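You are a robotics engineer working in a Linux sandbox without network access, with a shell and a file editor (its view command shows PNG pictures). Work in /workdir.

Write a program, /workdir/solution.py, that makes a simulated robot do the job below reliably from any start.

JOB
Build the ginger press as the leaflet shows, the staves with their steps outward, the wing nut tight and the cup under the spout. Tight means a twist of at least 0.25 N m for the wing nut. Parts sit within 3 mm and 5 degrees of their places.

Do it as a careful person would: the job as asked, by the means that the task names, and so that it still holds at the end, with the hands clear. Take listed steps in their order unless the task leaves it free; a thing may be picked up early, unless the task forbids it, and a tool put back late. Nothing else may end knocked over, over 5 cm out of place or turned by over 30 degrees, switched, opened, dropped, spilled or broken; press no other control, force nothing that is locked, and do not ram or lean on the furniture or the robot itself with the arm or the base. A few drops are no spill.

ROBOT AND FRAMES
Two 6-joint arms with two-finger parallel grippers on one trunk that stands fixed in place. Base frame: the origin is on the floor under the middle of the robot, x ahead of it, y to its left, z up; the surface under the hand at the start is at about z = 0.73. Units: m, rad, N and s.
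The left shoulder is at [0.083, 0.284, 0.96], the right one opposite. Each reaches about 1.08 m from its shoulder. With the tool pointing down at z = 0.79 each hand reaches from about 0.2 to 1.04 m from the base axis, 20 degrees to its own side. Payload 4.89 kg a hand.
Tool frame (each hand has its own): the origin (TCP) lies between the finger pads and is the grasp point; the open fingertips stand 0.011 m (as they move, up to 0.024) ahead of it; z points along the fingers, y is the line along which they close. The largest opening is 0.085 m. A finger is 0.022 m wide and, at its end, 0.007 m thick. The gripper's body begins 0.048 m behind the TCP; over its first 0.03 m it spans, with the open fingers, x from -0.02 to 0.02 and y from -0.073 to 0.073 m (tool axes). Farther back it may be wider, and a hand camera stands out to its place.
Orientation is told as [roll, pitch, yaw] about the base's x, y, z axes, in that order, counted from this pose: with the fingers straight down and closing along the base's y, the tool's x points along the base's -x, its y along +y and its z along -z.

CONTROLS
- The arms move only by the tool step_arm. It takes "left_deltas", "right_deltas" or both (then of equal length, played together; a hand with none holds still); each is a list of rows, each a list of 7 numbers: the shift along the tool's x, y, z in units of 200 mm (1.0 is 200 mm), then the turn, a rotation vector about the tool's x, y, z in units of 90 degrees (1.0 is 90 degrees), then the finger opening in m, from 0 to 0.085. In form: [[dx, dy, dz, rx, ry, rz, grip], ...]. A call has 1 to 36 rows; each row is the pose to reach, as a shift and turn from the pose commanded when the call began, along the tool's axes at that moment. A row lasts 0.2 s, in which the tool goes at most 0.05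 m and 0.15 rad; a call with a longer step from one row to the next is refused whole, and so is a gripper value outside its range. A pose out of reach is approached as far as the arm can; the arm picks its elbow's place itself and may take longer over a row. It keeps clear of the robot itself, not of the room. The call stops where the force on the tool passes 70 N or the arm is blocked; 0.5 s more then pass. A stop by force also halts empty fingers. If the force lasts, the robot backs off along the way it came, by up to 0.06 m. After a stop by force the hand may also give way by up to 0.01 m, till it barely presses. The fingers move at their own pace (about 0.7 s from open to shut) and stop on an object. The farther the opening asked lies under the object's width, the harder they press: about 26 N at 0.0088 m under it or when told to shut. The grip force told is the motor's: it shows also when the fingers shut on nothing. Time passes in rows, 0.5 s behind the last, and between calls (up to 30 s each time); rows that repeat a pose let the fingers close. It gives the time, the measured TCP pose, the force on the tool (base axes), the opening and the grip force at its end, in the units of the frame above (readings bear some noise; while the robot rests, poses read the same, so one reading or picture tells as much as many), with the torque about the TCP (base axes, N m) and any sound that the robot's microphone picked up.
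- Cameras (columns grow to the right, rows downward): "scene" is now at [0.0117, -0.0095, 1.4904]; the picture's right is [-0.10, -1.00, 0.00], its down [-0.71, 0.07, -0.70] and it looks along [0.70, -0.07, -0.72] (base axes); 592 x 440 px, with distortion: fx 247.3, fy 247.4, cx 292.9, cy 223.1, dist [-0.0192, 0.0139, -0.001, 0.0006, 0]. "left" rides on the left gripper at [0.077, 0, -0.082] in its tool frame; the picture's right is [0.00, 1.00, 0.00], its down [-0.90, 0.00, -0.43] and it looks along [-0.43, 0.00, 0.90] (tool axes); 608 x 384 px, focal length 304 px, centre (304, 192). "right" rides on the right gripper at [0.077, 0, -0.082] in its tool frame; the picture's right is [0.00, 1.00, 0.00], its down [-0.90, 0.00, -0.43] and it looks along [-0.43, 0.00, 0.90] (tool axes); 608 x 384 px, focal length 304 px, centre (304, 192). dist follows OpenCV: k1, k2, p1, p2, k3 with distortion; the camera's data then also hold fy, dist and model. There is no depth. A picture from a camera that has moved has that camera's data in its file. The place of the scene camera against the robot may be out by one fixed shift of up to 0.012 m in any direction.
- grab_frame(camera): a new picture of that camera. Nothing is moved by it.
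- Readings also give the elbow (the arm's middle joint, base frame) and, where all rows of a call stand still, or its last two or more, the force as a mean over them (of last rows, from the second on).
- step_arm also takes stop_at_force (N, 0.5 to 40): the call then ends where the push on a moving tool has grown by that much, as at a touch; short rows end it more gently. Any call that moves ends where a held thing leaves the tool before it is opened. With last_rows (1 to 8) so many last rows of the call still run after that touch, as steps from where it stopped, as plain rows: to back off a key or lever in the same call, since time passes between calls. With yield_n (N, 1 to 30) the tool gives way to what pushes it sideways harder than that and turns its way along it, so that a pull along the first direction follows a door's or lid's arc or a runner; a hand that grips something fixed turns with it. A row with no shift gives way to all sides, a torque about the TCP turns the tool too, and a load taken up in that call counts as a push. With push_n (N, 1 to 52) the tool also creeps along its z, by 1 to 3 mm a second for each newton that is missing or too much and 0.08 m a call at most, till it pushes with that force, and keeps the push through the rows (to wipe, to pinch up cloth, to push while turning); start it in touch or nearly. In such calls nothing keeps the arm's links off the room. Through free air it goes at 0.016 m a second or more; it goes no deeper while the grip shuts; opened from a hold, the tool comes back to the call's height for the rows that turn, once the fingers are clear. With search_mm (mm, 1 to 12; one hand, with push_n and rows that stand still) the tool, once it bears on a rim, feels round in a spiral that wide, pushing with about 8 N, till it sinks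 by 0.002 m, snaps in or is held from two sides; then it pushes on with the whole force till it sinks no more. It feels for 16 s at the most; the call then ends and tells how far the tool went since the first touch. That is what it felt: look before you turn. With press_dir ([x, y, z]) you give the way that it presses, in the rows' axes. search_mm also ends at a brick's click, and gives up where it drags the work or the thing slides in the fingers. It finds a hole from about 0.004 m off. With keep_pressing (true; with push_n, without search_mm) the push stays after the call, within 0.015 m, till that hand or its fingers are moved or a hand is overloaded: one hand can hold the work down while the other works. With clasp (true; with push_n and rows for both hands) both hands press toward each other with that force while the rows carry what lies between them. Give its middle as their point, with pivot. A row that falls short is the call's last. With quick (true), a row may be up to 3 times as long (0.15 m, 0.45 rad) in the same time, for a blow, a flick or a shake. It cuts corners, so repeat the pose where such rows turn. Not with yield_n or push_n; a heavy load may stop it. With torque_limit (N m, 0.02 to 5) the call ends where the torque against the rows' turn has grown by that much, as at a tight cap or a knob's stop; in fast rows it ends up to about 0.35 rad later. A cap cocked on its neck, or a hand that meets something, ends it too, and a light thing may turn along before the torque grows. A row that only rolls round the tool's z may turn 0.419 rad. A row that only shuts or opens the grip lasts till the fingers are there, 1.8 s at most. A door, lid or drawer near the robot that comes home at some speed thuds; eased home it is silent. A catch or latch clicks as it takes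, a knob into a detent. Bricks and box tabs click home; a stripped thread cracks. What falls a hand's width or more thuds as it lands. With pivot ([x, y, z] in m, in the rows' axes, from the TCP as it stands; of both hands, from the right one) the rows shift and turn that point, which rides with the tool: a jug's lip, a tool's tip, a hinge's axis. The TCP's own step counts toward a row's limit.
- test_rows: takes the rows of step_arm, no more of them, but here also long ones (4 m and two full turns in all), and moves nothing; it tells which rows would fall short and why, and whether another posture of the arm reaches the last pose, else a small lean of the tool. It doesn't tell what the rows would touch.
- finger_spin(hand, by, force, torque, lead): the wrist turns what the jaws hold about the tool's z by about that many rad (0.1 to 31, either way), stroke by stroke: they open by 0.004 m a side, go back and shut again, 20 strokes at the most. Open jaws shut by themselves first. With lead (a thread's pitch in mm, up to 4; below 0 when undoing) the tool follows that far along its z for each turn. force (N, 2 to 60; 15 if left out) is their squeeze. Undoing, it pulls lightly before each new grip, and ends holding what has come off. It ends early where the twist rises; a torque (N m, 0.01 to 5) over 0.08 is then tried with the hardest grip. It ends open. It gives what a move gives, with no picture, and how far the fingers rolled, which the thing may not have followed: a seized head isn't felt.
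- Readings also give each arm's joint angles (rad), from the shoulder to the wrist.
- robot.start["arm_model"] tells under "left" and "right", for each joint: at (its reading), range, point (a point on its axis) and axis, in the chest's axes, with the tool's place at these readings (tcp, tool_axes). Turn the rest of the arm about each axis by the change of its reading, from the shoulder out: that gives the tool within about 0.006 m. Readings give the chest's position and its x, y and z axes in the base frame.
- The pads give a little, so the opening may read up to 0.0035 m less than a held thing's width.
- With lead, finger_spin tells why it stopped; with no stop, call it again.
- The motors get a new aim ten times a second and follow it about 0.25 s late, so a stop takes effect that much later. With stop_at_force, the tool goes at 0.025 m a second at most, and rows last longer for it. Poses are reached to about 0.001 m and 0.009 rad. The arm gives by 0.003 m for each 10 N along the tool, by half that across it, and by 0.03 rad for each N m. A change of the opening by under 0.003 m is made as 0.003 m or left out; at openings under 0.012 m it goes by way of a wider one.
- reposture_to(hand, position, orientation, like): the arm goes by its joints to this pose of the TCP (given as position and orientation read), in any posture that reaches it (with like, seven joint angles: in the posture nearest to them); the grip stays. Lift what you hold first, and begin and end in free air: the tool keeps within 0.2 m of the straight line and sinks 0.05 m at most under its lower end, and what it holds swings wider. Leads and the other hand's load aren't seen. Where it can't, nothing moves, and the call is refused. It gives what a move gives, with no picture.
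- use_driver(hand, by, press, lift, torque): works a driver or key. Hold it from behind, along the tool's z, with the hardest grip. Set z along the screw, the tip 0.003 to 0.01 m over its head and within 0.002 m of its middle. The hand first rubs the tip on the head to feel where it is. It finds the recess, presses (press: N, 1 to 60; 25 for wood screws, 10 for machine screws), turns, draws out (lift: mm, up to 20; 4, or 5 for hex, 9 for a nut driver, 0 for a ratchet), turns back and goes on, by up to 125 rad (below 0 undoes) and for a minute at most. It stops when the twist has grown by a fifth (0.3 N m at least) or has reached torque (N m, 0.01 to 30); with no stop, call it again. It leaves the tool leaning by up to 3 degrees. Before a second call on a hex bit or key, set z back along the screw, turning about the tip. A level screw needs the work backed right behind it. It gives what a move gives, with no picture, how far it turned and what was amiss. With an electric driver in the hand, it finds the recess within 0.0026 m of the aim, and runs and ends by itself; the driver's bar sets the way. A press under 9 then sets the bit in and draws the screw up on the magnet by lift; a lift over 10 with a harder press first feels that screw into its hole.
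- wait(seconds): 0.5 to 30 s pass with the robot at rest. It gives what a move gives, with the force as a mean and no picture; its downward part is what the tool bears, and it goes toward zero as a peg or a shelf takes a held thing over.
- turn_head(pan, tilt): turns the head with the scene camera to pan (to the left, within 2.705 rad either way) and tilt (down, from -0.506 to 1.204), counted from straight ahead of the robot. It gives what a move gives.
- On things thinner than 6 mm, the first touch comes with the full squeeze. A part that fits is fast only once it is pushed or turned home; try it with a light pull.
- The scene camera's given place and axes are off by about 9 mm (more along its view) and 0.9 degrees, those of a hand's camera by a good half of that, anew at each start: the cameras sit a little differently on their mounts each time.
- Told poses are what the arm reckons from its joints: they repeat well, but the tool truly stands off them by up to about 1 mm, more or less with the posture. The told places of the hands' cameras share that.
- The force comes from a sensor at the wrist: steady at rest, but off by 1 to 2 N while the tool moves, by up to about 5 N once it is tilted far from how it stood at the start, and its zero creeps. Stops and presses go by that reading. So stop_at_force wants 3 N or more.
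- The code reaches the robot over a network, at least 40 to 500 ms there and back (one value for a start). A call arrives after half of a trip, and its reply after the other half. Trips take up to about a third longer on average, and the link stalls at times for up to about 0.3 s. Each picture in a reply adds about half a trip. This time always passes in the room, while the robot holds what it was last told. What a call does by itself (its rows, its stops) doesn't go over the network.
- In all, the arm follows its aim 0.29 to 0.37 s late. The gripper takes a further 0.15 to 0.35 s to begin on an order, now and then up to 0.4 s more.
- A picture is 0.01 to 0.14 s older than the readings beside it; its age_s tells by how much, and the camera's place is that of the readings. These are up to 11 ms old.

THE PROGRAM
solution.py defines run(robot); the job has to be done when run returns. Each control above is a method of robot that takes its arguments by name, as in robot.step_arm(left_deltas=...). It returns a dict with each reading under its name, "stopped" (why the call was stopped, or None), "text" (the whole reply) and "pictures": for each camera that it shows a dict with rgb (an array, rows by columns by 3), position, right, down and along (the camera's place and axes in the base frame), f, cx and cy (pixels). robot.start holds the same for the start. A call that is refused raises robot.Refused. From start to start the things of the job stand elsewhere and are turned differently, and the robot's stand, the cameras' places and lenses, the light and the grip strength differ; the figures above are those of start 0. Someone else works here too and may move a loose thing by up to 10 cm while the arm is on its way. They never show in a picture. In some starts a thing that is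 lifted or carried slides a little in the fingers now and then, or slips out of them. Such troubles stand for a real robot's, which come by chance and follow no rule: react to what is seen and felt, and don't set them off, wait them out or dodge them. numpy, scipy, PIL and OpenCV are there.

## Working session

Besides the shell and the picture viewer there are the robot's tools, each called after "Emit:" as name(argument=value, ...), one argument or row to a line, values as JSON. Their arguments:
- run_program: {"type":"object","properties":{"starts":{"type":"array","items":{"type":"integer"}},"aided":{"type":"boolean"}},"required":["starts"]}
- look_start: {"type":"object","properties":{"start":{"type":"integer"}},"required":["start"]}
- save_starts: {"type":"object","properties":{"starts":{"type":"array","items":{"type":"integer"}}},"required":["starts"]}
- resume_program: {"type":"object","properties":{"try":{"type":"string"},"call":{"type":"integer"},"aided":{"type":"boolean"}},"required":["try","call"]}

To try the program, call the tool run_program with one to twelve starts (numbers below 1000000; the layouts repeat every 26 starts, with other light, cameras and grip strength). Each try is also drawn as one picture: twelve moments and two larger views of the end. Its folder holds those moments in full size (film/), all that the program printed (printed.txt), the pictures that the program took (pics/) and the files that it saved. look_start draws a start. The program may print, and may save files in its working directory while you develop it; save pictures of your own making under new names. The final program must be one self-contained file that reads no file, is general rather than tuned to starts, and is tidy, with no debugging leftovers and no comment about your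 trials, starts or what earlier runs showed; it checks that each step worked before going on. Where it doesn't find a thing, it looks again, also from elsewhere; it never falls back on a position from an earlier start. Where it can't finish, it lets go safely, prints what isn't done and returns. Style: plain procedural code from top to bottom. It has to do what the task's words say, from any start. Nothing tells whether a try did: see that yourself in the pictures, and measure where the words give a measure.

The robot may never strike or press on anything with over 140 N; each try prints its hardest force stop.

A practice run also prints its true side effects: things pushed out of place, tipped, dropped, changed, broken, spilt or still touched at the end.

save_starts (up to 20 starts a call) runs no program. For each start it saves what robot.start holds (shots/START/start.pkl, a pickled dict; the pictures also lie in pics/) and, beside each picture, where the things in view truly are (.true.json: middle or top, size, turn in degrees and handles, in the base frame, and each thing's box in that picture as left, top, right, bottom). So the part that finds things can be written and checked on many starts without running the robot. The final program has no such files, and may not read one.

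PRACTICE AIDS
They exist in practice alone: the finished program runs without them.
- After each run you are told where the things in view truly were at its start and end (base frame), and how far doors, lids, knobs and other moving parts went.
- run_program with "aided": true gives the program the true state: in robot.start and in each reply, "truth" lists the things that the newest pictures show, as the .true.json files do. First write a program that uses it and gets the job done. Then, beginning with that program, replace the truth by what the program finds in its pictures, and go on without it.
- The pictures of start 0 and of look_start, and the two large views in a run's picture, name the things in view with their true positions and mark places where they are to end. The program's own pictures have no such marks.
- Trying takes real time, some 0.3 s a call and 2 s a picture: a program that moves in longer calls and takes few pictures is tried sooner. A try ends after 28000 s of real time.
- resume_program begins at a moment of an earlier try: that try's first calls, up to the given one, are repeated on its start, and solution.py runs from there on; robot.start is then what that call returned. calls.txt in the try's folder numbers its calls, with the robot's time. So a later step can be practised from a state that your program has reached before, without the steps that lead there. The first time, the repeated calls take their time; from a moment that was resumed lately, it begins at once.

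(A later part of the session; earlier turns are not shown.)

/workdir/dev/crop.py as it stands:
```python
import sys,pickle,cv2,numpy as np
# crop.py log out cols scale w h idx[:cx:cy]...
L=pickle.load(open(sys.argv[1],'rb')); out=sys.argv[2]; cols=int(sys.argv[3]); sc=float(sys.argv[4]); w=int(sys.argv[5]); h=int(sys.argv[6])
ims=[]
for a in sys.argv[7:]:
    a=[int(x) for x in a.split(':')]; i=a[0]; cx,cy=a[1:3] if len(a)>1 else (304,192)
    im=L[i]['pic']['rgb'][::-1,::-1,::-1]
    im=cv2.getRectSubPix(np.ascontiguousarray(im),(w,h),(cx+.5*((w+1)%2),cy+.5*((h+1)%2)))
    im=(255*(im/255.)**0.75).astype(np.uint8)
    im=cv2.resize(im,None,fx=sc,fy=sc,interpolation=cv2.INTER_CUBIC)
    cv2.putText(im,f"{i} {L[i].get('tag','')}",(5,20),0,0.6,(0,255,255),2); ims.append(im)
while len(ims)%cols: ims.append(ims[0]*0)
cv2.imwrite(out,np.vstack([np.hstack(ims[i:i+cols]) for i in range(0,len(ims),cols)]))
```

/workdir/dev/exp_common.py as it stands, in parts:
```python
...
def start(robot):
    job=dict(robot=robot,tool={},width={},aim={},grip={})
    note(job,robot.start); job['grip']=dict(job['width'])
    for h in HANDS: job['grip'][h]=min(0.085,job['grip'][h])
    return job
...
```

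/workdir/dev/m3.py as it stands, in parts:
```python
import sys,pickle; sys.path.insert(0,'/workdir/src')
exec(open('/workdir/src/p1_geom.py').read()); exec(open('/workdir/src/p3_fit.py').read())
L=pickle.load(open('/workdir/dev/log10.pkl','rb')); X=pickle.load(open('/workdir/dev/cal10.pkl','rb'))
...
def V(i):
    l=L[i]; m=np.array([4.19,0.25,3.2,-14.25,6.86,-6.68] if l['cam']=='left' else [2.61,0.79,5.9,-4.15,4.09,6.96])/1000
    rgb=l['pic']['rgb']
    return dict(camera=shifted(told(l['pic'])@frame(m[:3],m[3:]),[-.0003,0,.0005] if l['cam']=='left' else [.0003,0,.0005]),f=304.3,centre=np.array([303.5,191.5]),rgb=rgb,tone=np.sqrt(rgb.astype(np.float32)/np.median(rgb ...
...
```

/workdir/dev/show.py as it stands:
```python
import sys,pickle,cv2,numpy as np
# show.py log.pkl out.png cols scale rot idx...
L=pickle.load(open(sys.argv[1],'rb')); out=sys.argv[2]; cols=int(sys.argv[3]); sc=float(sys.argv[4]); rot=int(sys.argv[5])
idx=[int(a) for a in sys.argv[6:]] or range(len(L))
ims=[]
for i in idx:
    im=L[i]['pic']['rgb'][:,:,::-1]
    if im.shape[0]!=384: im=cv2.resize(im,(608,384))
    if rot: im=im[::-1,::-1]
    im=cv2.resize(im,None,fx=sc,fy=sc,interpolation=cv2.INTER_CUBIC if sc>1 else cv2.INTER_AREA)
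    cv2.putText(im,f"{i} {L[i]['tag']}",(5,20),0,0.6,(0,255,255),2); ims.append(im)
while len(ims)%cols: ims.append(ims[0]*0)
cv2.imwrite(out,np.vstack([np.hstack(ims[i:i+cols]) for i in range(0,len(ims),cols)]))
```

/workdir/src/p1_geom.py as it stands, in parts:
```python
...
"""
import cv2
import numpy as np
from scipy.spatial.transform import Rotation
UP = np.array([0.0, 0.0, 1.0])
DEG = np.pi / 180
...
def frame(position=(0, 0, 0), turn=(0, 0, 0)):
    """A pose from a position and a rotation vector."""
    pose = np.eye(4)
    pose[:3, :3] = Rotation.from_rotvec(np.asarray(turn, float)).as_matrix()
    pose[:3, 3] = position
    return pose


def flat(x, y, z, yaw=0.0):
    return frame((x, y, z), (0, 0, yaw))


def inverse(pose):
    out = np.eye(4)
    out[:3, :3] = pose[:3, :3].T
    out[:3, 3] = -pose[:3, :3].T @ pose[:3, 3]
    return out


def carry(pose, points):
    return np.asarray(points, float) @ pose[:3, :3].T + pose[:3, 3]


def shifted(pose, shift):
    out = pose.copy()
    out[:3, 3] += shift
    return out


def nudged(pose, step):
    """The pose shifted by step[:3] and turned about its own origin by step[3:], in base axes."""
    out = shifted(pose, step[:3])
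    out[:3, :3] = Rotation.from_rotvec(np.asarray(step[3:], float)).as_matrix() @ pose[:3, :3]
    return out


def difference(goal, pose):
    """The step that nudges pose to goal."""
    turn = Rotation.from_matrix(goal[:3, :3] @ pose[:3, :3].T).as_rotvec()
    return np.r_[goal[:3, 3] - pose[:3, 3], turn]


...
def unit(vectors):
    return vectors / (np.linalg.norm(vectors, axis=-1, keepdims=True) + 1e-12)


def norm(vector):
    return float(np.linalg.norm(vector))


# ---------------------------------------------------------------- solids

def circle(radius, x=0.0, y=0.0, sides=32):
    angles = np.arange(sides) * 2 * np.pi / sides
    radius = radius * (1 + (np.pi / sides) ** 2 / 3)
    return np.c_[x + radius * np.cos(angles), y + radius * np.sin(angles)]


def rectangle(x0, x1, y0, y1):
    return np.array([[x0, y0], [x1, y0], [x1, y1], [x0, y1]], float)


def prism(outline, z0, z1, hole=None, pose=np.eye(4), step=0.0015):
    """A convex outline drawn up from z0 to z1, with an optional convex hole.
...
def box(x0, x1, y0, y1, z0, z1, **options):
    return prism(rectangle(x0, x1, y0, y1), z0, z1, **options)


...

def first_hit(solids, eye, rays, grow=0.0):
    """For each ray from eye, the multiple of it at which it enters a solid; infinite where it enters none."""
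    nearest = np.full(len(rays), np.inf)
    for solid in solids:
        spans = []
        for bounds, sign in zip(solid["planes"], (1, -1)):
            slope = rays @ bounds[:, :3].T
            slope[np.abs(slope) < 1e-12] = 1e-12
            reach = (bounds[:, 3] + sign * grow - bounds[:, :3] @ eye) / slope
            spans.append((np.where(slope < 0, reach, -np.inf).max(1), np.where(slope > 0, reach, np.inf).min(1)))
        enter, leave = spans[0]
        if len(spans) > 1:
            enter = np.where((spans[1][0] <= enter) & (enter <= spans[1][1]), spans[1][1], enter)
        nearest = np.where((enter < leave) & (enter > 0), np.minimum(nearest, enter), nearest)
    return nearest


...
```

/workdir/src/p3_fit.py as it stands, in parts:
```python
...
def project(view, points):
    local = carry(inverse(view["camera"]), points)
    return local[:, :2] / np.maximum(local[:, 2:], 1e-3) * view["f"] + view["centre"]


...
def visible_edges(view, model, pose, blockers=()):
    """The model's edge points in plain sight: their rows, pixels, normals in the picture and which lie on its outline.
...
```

View /workdir/start0/pics/000_scene.png

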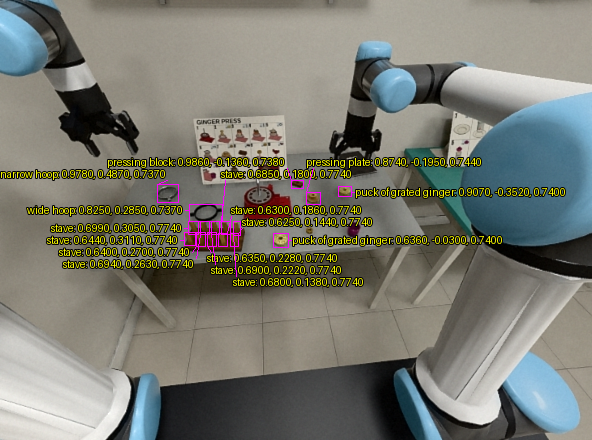

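```bash
cd /workdir && python -c "
import pickle
for r in ['004_start0','005_start10']:
    L=pickle.load(open(f'runs/{r}/log.pkl','rb'))
    print(r,[(i,l['tag'],l['cam']) for i,l in enumerate(L)][:40])
"; ls runs/004_start0/pics | head -50; cat runs/004_start0/solution.py | tail -40
```

```text
004_start0 [(0, 'all', 'left'), (1, 'leaf', 'left'), (2, 'leaf', 'left'), (3, 'leaf', 'left'), (4, 'leaf', 'left'), (5, 'leaf', 'left'), (6, 'leaf', 'left'), (7, 'leaf', 'left'), (8, 'leaf', 'left'), (9, 'leaf', 'left'), (10, 'press', 'left'), (11, 'rack', 'left'), (12, 'rack', 'left'), (13, 'rack', 'left'), (14, 'wide', 'left'), (15, 'narrow', 'left'), (16, 'cup', 'right'), (17, 'washer', 'right'), (18, 'puck', 'right'), (19, 'plate', 'right'), (20, 'block', 'right'), (21, 'press', 'right'), (22, 'press', 'right'), (23, 'press', 'right'), (24, 'behind', 'right')]
005_start10 [(0, 'press', 'left'), (1, 'press', 'left'), (2, 'press', 'left'), (3, 'press', 'left'), (4, 'press', 'left'), (5, 'press', 'left'), (6, 'press', 'left'), (7, 'press', 'left'), (8, 'press', 'left'), (9, 'pressside', 'left'), (10, 'rack', 'left'), (11, 'rack', 'left'), (12, 'rack', 'left'), (13, 'rack', 'left'), (14, 'rack', 'left'), (15, 'rack', 'left'), (16, 'rack', 'left'), (17, 'wide', 'left'), (18, 'wide', 'left'), (19, 'wide', 'left'), (20, 'wide', 'left'), (21, 'narrow', 'left'), (22, 'narrow', 'left'), (23, 'narrow', 'left'), (24, 'narrow', 'left'), (25, 'press', 'right'), (26, 'press', 'right'), (27, 'press', 'right'), (28, 'press', 'right'), (29, 'press', 'right'), (30, 'press', 'right'), (31, 'press', 'right'), (32, 'press', 'right'), (33, 'press', 'right'), (34, 'spout', 'right'), (35, 'spout', 'right'), (36, 'block', 'right'), (37, 'block', 'right'), (38, 'block', 'right'), (39, 'block', 'right')]
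000_left.json
000_left.png
000_right.json
000_right.png
000_scene.json
000_scene.png
002_left.json
002_left.png
005_left.json
005_left.png
007_left.json
007_left.png
009_left.json
009_left.png
012_left.json
012_left.png
014_left.json
014_left.png
016_left.json
016_left.png
019_left.json
019_left.png
021_left.json
021_left.png
023_left.json
023_left.png
027_left.json
027_left.png
031_left.json
031_left.png
033_left.json
033_left.png
036_left.json
036_left.png
038_left.json
038_left.png
041_left.json
041_left.png
045_right.json
045_right.png
047_right.json
047_right.png
049_right.json
049_right.png
052_right.json
052_right.png
054_right.json
054_right.png
058_right.json
058_right.png
def look(robot,h,target,dist,R,tag='',grip=0.085):
    c=np.array(target)-R@AL*dist
    goto(robot,h,c-R@CAM,R,grip)
    return snap(robot,h,tag)
def snap(robot,h,tag=''):
    r=robot.grab_frame(camera=h)
    pic=r['pictures'][h]
    LOG.append(dict(tag=tag,cam=h,pic=pic,state={k:v for k,v in S['r'].items() if k not in('pictures','text')},truth=r.get('truth')))
    S['g']=r
    return pic
def dump(): pickle.dump(LOG,open('log.pkl','wb'))
def run(robot):
    note(robot.start)
    h='left'
    R=ori(0,np.radians(-35))
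    look(robot,h,[1.07,0.12,0.88],0.33,R,'all')
    for z,x in ((0.96,1.09),(0.87,1.065),(0.79,1.045)):
        for y in (0.24,0.12,0.0):
            look(robot,h,[x,y,z],0.19 if z>0.8 else 0.26,R if z>0.8 else ori(0,np.radians(-15)),'leaf')
    print(S['g'].keys(), S['g']['text']); print(S['r']['text'])
    goto(robot,h,[0.8,0.2,1.05],ori())
    look(robot,h,[0.828,0.048,0.81],0.25,ori(),'press')
    goto(robot,h,[0.7,0.22,1.0],ori())
    look(robot,h,[0.66,0.22,0.79],0.19,ori(),'rack')
    look(robot,h,[0.66,0.22,0.79],0.19,ori(np.radians(-90)),'rack')
    look(robot,h,[0.66,0.22,0.79],0.21,ori(np.radians(-90),np.radians(-25)),'rack')
    look(robot,h,[0.825,0.285,0.74],0.2,ori(),'wide')
    look(robot,h,[0.978,0.487,0.74],0.18,ori(),'narrow')
    goto(robot,h,[0.6,0.4,1.1],ori())
    h='right'
    for n,p in dict(cup=[0.658,-0.319,0.75],washer=[0.681,-0.146,0.74],puck=[0.636,-0.03,0.74],plate=[0.874,-0.195,0.74]).items():
        look(robot,h,p,0.18,ori(),n)
    look(robot,h,[0.986,-0.136,0.74],0.18,ori(),'block')
    goto(robot,h,[0.85,-0.15,1.0],ori())
    look(robot,h,[0.828,0.0,0.80],0.26,ori(np.radians(90)),'press')
    look(robot,h,[0.828,0.0,0.80],0.26,ori(np.radians(90),np.radians(-30)),'press')
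    look(robot,h,[0.828,0.0,0.80],0.28,ori(0,np.radians(-40)),'press')
    goto(robot,h,[0.9,0.0,1.05],ori())
    look(robot,h,[0.93,0.0,0.74],0.32,ori(0,np.radians(15)),'behind')
    dump()
```

```bash
cd /workdir && python dev/show.py runs/004_start0/log.pkl view/a.png 3 1.0 1 1 2 3 4 5 6 7 8 9
```

```text
(no output)
```

View /workdir/view/a.png

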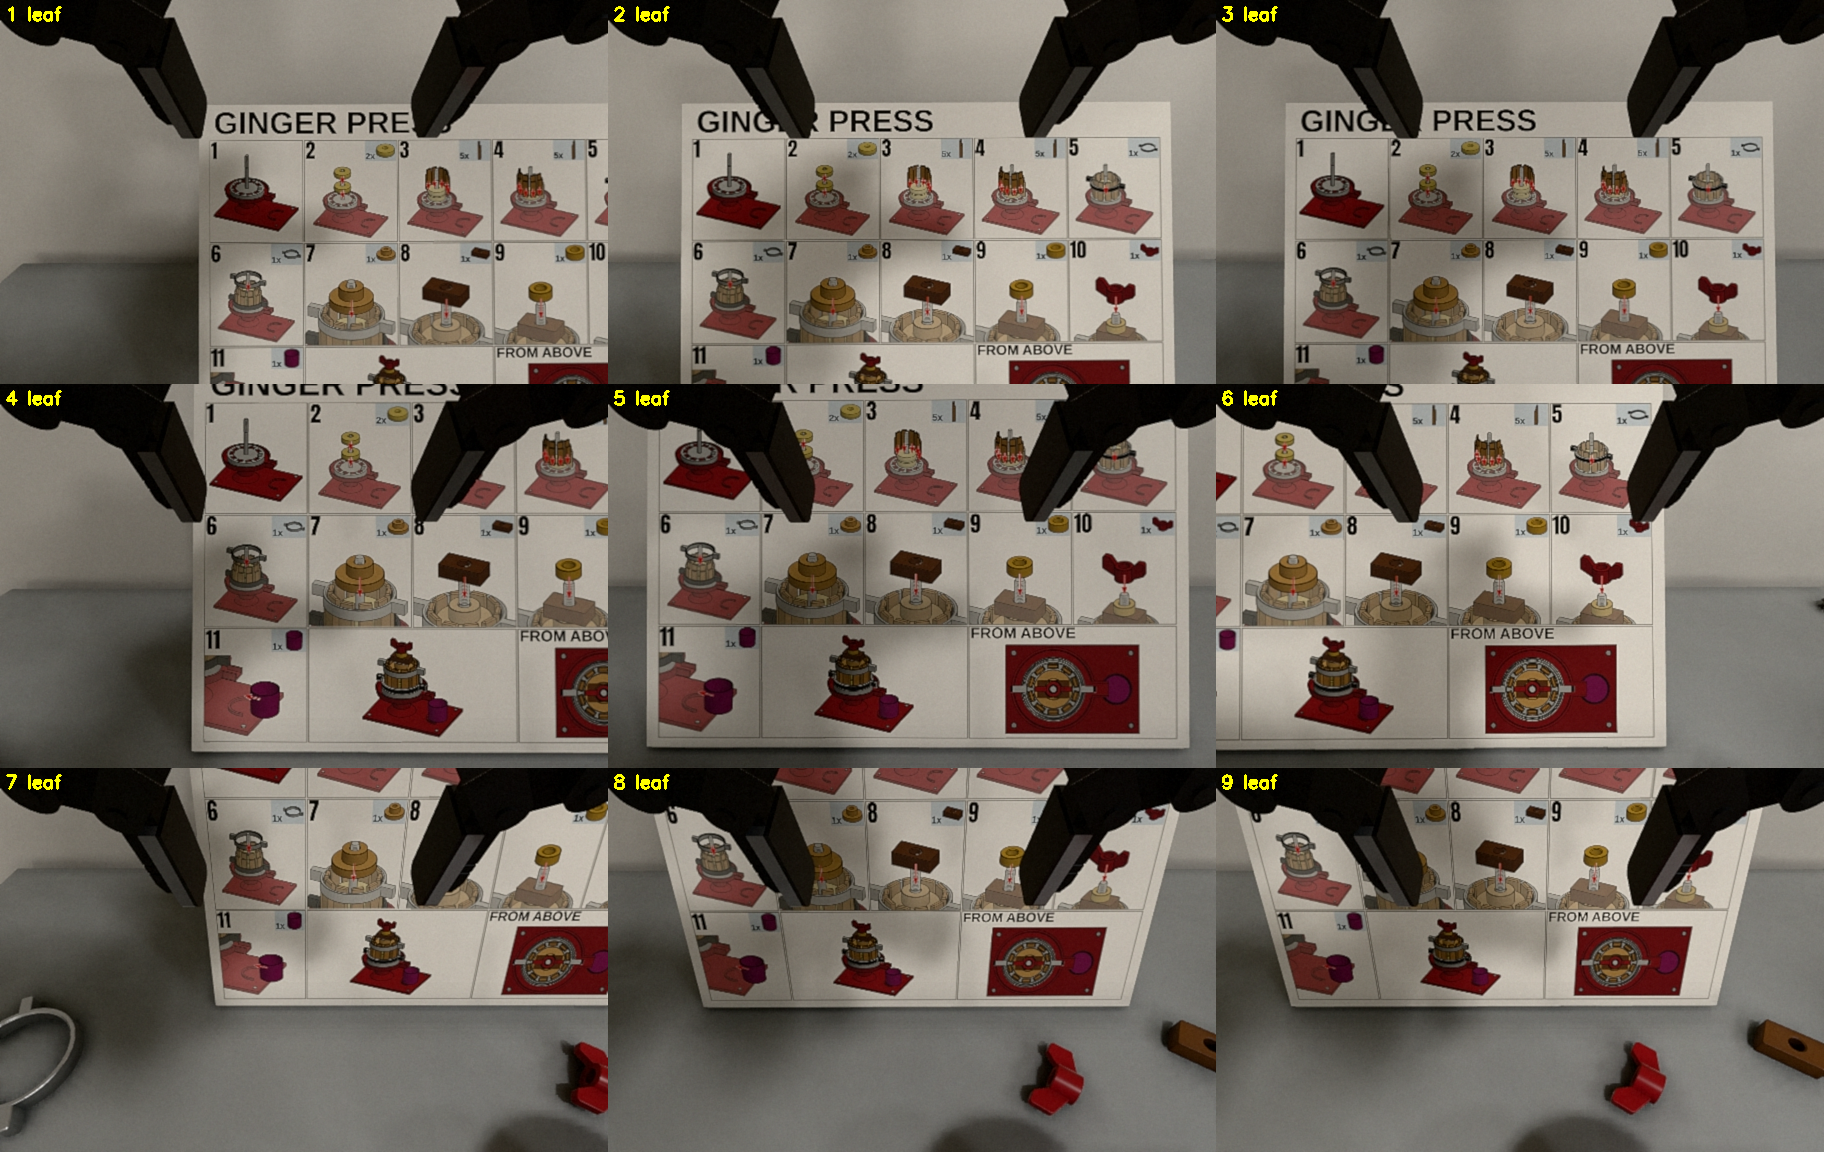

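```bash
cd /workdir && python dev/crop.py runs/004_start0/log.pkl view/a.png 3 6 100 100 5:290:75 4:455:75 4:560:75 6:385:75 5:330:300 5:480:305
```

```text
(no output)
```

View /workdir/view/a.png

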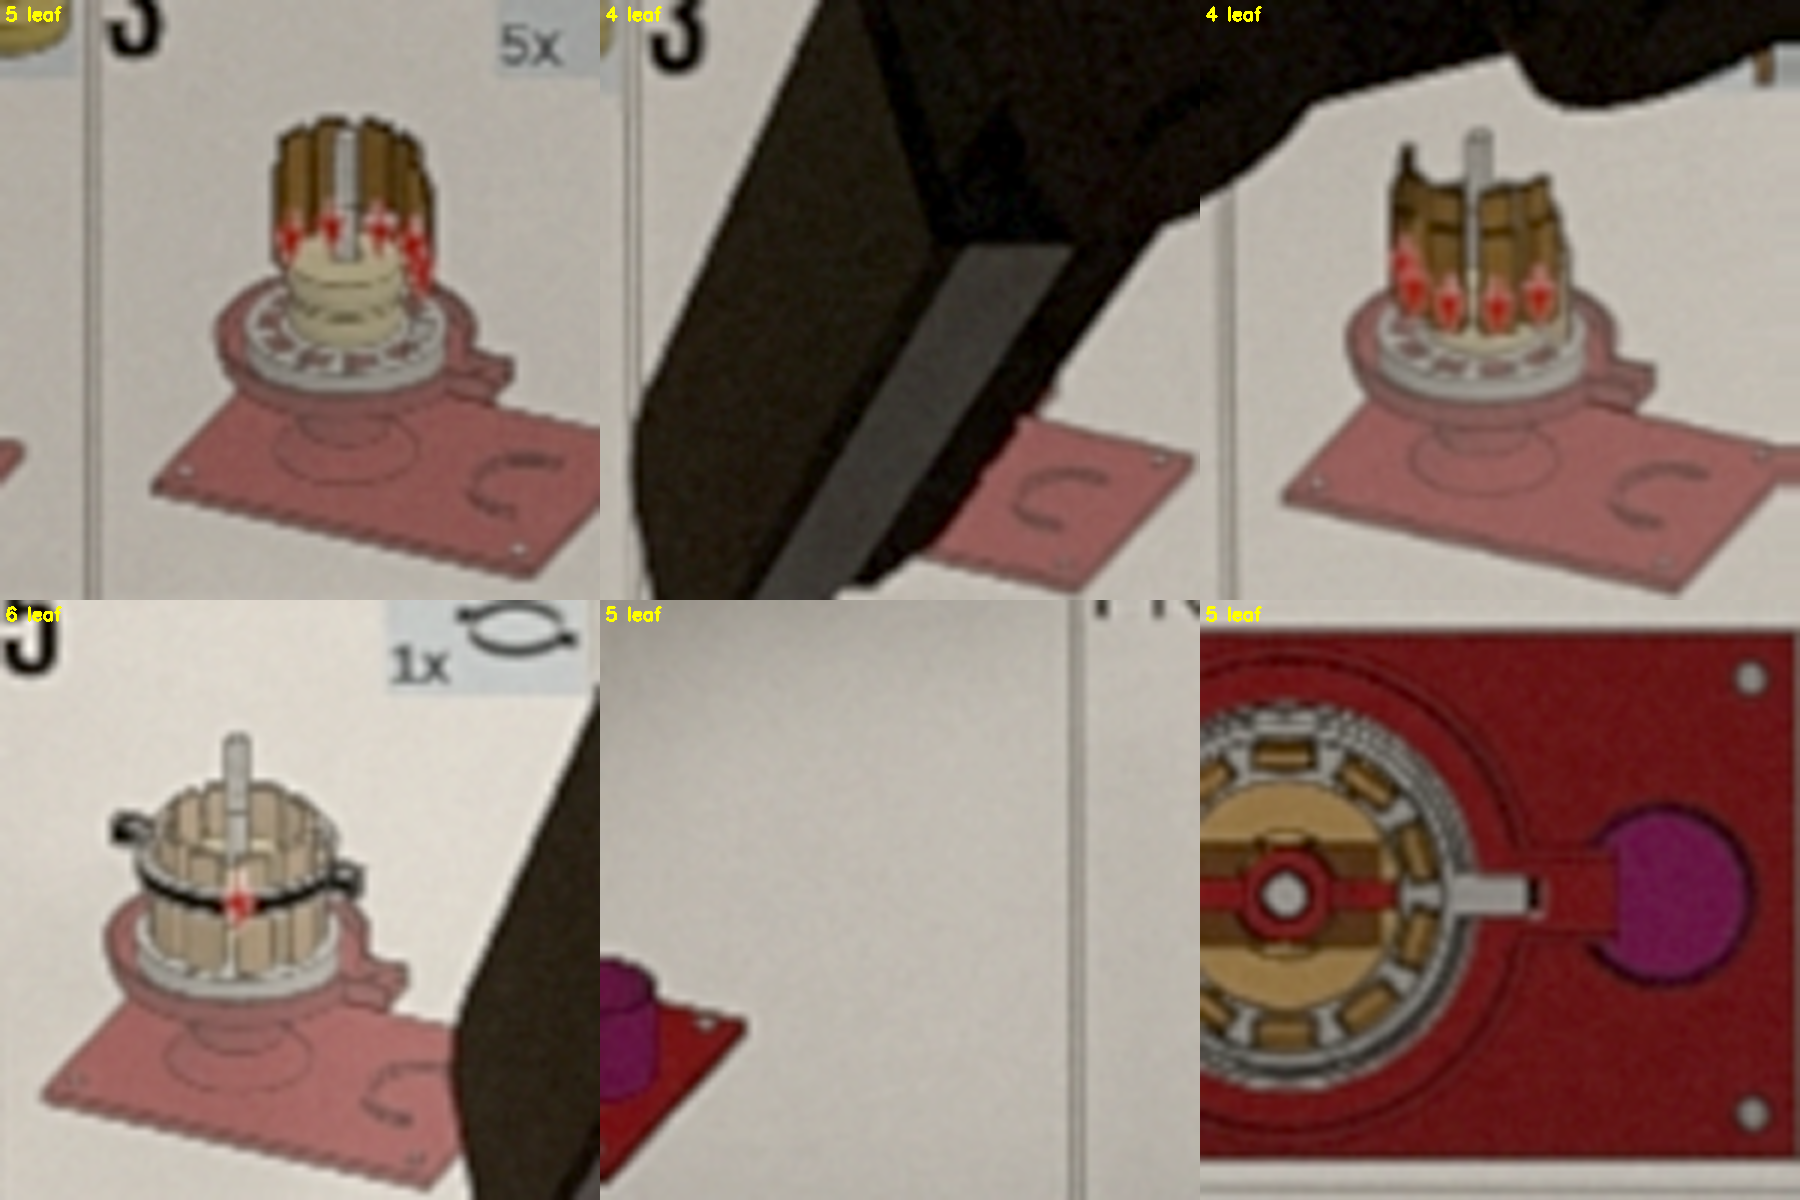

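```bash
cd /workdir
cat > src/p2a_arm.py <<'E'


# ---------------------------------------------------------------- the robot

HANDS = {"left": 1, "right": -1}
OTHER = {"left": "right", "right": "left"}
POINTING_DOWN = np.diag([-1.0, 1.0, -1.0])
FULL_OPENING = 0.085
UPPER_ARM, FOREARM, WRIST_LINK, WRIST_OFFSET, HAND_LENGTH = 0.425, 0.392, 0.1, 0.134, 0.242
ROLL_LIMIT = 2.95
CAMERA_AT = np.array([0.077, 0.0, -0.082])
CAMERA_TILT = 25.55 * DEG
CAMERA_ALONG = np.array([-np.sin(CAMERA_TILT), 0.0, np.cos(CAMERA_TILT)])


def shoulder(hand):
    return np.array([0.06, 0.42 * HANDS[hand], 0.96])


def bearing(hand, point):
    return np.arctan2(point[1] - shoulder(hand)[1], point[0] - shoulder(hand)[0])


def posture(hand, poses):
    """The arm at one or many tool poses: its spare reach, the wrist's roll and the places and axes of its links."""
    axis = poses[..., :3, 2]
    wrist = poses[..., :3, 3] - HAND_LENGTH * axis - shoulder(hand)
    offset = np.minimum(1, WRIST_OFFSET / np.hypot(wrist[..., 0], wrist[..., 1]))
    heading = np.arctan2(wrist[..., 1], wrist[..., 0]) + HANDS[hand] * np.arcsin(offset)
    ahead = np.stack([np.cos(heading), np.sin(heading), 0 * heading], -1)
    link = unit(dot(axis, ahead)[..., None] * UP - axis[..., 2:] * ahead)
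    side = np.cross(link, axis)
    knuckle = wrist - WRIST_LINK * link
    forearm_end = dot(knuckle, ahead)[..., None] * ahead + knuckle[..., 2:] * UP
    return dict(spare=UPPER_ARM + FOREARM - np.linalg.norm(forearm_end, axis=-1), ahead=ahead, link=link, side=side,
                wrist=wrist, knuckle=knuckle, forearm_end=forearm_end,
                roll=np.arctan2(-dot(poses[..., :3, 0], side), -dot(poses[..., :3, 0], link)))


def reachable(hand, poses, spare=0.004):
    arm = posture(hand, poses)
    return (arm["spare"] > spare) & (arm["spare"] < 0.55) & (np.abs(arm["roll"]) < ROLL_LIMIT)


def arm_balls(hand, pose):
    """Centres and radii of balls that cover the wrist and the forearm."""
    arm = posture(hand, pose)
    end = arm["forearm_end"]
    along = min(UPPER_ARM, (UPPER_ARM ** 2 - FOREARM ** 2 + norm(end) ** 2) / (2 * norm(end)))
    rise = unit(end) @ arm["ahead"] * UP - unit(end)[2] * arm["ahead"]
    elbow = along * unit(end) + np.sqrt(UPPER_ARM ** 2 - along ** 2) * rise
    links = [(arm["wrist"] + 0.09 * pose[:3, 2], arm["wrist"] - 0.025 * pose[:3, 2], 5, 0.046),
             (arm["wrist"], arm["knuckle"] - 0.025 * arm["link"], 5, 0.046),
             (arm["knuckle"], end + 0.025 * unit(end - arm["knuckle"]), 6, 0.048), (end, elbow, 12, 0.052)]
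    centres = np.vstack([np.linspace(first, last, count) for first, last, count, _ in links]) + shoulder(hand)
    return centres, np.concatenate([np.full(count, radius) for _, _, count, radius in links])


def fingertip(width):
    """How far the fingertips stand ahead of the TCP at this opening."""
    return np.sqrt(0.0571 ** 2 - (width / 2 - 0.0055) ** 2) - 0.0325


@lru_cache(maxsize=None)
def gripper(millimetres):
    """The gripper with its camera at this opening, as a body in the tool's frame."""
    inner, tip = millimetres / 2000, fingertip(millimetres / 1000)
    finger = [(0.011, rectangle(inner, inner + 0.007, tip - 0.037, tip)),
              (0.011, [(inner, tip - 0.006), (inner + 0.0115, tip - 0.006), (inner + 0.0135, tip - 0.037),
                       (inner, tip - 0.037)]),
              (0.0135, [(inner + 0.004, tip - 0.033), (inner + 0.016, tip - 0.033), (inner + 0.034, tip - 0.043),
                        (inner + 0.034, tip - 0.053), (inner + 0.004, tip - 0.053)]),
              (0.0135, [(inner + 0.02, tip - 0.046), (inner + 0.034, tip - 0.046), (0.072, -0.066 - 0.25 * inner),
                        (0.072, -0.097), (0.03, -0.097)]),
              (0.0195, [(inner + 0.002, tip - 0.042), (inner + 0.014, tip - 0.042), (inner + 0.014, tip - 0.052),
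                        (0.02, -0.088), (0.006, -0.088)])]
    across = np.eye(4)[:, [1, 2, 0, 3]]
    solids = [prism(cv2.convexHull(np.float32(outline) * np.float32([side, 1]))[:, 0], -half, half, pose=across, step=0.005)
              for half, outline in finger for side in (1, -1)]
    solids += [box(-0.02, 0.02, -0.022, 0.022, -0.1, -0.048, step=0.01),
               prism(circle(0.04, sides=12), -0.16, -0.075, step=0.01),
               box(0.062, 0.1, -0.023, 0.023, -0.12, -0.083, step=0.01),
               box(-0.057, 0.07, -0.02, 0.02, -0.135, -0.083, step=0.01)]
    return body(solids)


def leaning(position, yaw, lean=0.0):
    """A tool pose turned by yaw, its fingers pointing lean away from straight down and from the camera's side."""
    pose = flat(*position, yaw) @ frame(turn=(0, -lean, 0))
    pose[:3, :3] = pose[:3, :3] @ POINTING_DOWN
    return pose


def looking(target, heading, slant, roll, distance):
    """The tool pose whose camera looks at target along heading, slant away from straight down."""
    pose = leaning(target, heading, slant - CAMERA_TILT) @ frame(turn=roll * CAMERA_ALONG)
    return pose @ frame(-CAMERA_AT - distance * CAMERA_ALONG)


def between(hand, start, goal, stride, swing):
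    """Poses from start to goal on a straight line, with the wrist rolling the way that its joint allows."""
    rolls = [posture(hand, pose)["roll"] for pose in (start, goal)]
    step = difference(goal, start)
    if abs(rolls[1] - rolls[0]) < 1.0:
        count = int(max(norm(step[:3]) / stride, norm(step[3:]) / swing)) + 1
        return [nudged(start, step * k / count) for k in range(1, count + 1)]
    count = int(max(norm(step[:3]) / stride, (abs(rolls[1] - rolls[0]) + 2 * norm(step[:3])
                                              + 2 * norm(goal[:3, 2] - start[:3, 2])) / swing)) + 1
    poses = []
    for share in np.arange(1, count + 1) / count:
        pose = shifted(start, step[:3] * share)
        pose[:3, 2] = unit(start[:3, 2] * (1 - share) + goal[:3, 2] * share)
        arm, roll = posture(hand, pose), rolls[0] + (rolls[1] - rolls[0]) * share
        pose[:3, 0] = -np.cos(roll) * arm["link"] - np.sin(roll) * arm["side"]
        pose[:3, 1] = np.cross(pose[:3, 2], pose[:3, 0])
        poses.append(pose)
    return poses
E
python - <<'E'
s=open('/workdir/src/p1_geom.py').read()
s=s.replace('import cv2\n','from functools import lru_cache\n\nimport cv2\n')
s=s.replace('''def norm(vector):
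    return float(np.linalg.norm(vector))
''','''def norm(vector):
    return float(np.linalg.norm(vector))


def dot(first, second):
    return (first * second).sum(-1)
''')
s=s.replace('''def first_hit(''','''def body(solids):
    """Solids with a thinned-out cloud of their edge points and the box round them."""
    points = np.vstack([solid["edges"][:, :3] for solid in solids])
    low, high = points.min(0), points.max(0)
    points = points[np.unique(np.round(points / 0.0025), axis=0, return_index=True)[1]]
    return dict(solids=solids, points=points, low=low, high=high)


def first_hit(''')
open('/workdir/src/p1_geom.py','w').write(s)
E
cat > dev/g1.py <<'E'
exec(open('/workdir/dev/m3.py').read()); exec(open('/workdir/src/p2a_arm.py').read())
ims=[]
for i in range(66,80):
    v=V(i); l=L[i]; h=OTHER[l['cam']]; st=l['state']
    T=frame(st[h+'_position']); T[:3,:3]=Rotation.from_euler('xyz',st[h+'_orientation']).as_matrix()@POINTING_DOWN
    g=gripper(round(st[h+'_grip_width']*1000)); print(i,l['tag'],l['cam'],st[h+'_grip_width'],len(g['points']))
    im=cv2.resize((255*(v['rgb'][...,::-1]/255.)**0.5).astype(np.uint8),None,fx=1.5,fy=1.5,interpolation=cv2.INTER_CUBIC)
    r,px,n,o=visible_edges(v,g['solids'],T)
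    for u in px: cv2.circle(im,(int(((u[0]+.5)*1.5-.5)*16),int(((u[1]+.5)*1.5-.5)*16)),14,(0,255,0),-1,cv2.LINE_AA,4)
    c,rad=arm_balls(h,T)
    for p,r in zip(c,rad):
        d=carry(inverse(v['camera']),p)[2]
        if d>.08: u=project(v,p[None])[0]*1.5; cv2.circle(im,(int(u[0]),int(u[1])),int(r/d*304*1.5),(0,0,255),1)
    ims.append(im[::-1,::-1])
cv2.imwrite('/workdir/view/a.png',np.vstack([np.hstack([ims[a],ims[b]]) for a,b in ((0,2),(4,6),(8,11))]))
E
python dev/g1.py; tail -5 runs/008_start10/calls.txt; ls -la --time-style=full-iso runs/008_start10 runs/008_start10/pics | head -20
```

```text
66 gr left 0.0851 1006
67 self0.085 right 0.0851 1006
68 gr0.04 left 0.0401 1044
69 self0.04 right 0.0851 1006
70 gr0.008 left 0.0084 1044
71 self0.008 right 0.0851 1006
72 gr0 left 0.0 1012
73 self0 right 0.0851 1006
74 gr left 0.0851 1006
75 gr0.04 left 0.0405 1044
76 gr0.008 left 0.0087 1040
77 gr0 left 0.0 1012
78 gr left 0.0851 1006
79 arm left 0.0851 1006
96 145.2 s grab_frame
97 147.3 s step_arm
98 149.7 s step_arm
99 151.1 s step_arm
100 151.2 s grab_frame
runs/008_start10:
total 10100
drwxr-xr-x 4 agent agent    4096 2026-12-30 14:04:11.997444875 +0000 .
drwxr-xr-x 8 agent agent    4096 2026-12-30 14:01:28.917437996 +0000 ..
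-rw-r--r-- 1 agent agent    1834 1970-01-01 00:00:00.000000000 +0000 calls.txt
drwxr-xr-x 2 agent agent    4096 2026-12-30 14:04:11.961444873 +0000 film
-rw-r--r-- 1 agent agent 1143478 1970-01-01 00:00:00.000000000 +0000 film.png
-rw-r--r-- 1 agent agent 9150484 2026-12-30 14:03:53.549848917 +0000 log.pkl
-rw-r--r-- 1 agent agent    3259 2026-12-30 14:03:43.881443689 +0000 out.txt
drwxr-xr-x 2 agent agent    4096 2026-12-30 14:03:53.537077738 +0000 pics
-rw-r--r-- 1 agent agent       0 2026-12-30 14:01:29.173069750 +0000 printed.txt
-rw-r--r-- 1 agent agent   14433 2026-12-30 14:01:28.924200002 +0000 solution.py

runs/008_start10/pics:
total 4684
drwxr-xr-x 2 agent agent   4096 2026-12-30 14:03:53.537077738 +0000 .
drwxr-xr-x 4 agent agent   4096 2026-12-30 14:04:11.997444875 +0000 ..
-rw-r--r-- 1 agent agent    196 1970-01-01 00:00:00.000000000 +0000 000_left.json
-rw-r--r-- 1 agent agent 281102 1970-01-01 00:00:00.000000000 +0000 000_left.png
-rw-r--r-- 1 agent agent    194 1970-01-01 00:00:00.000000000 +0000 000_right.json
```

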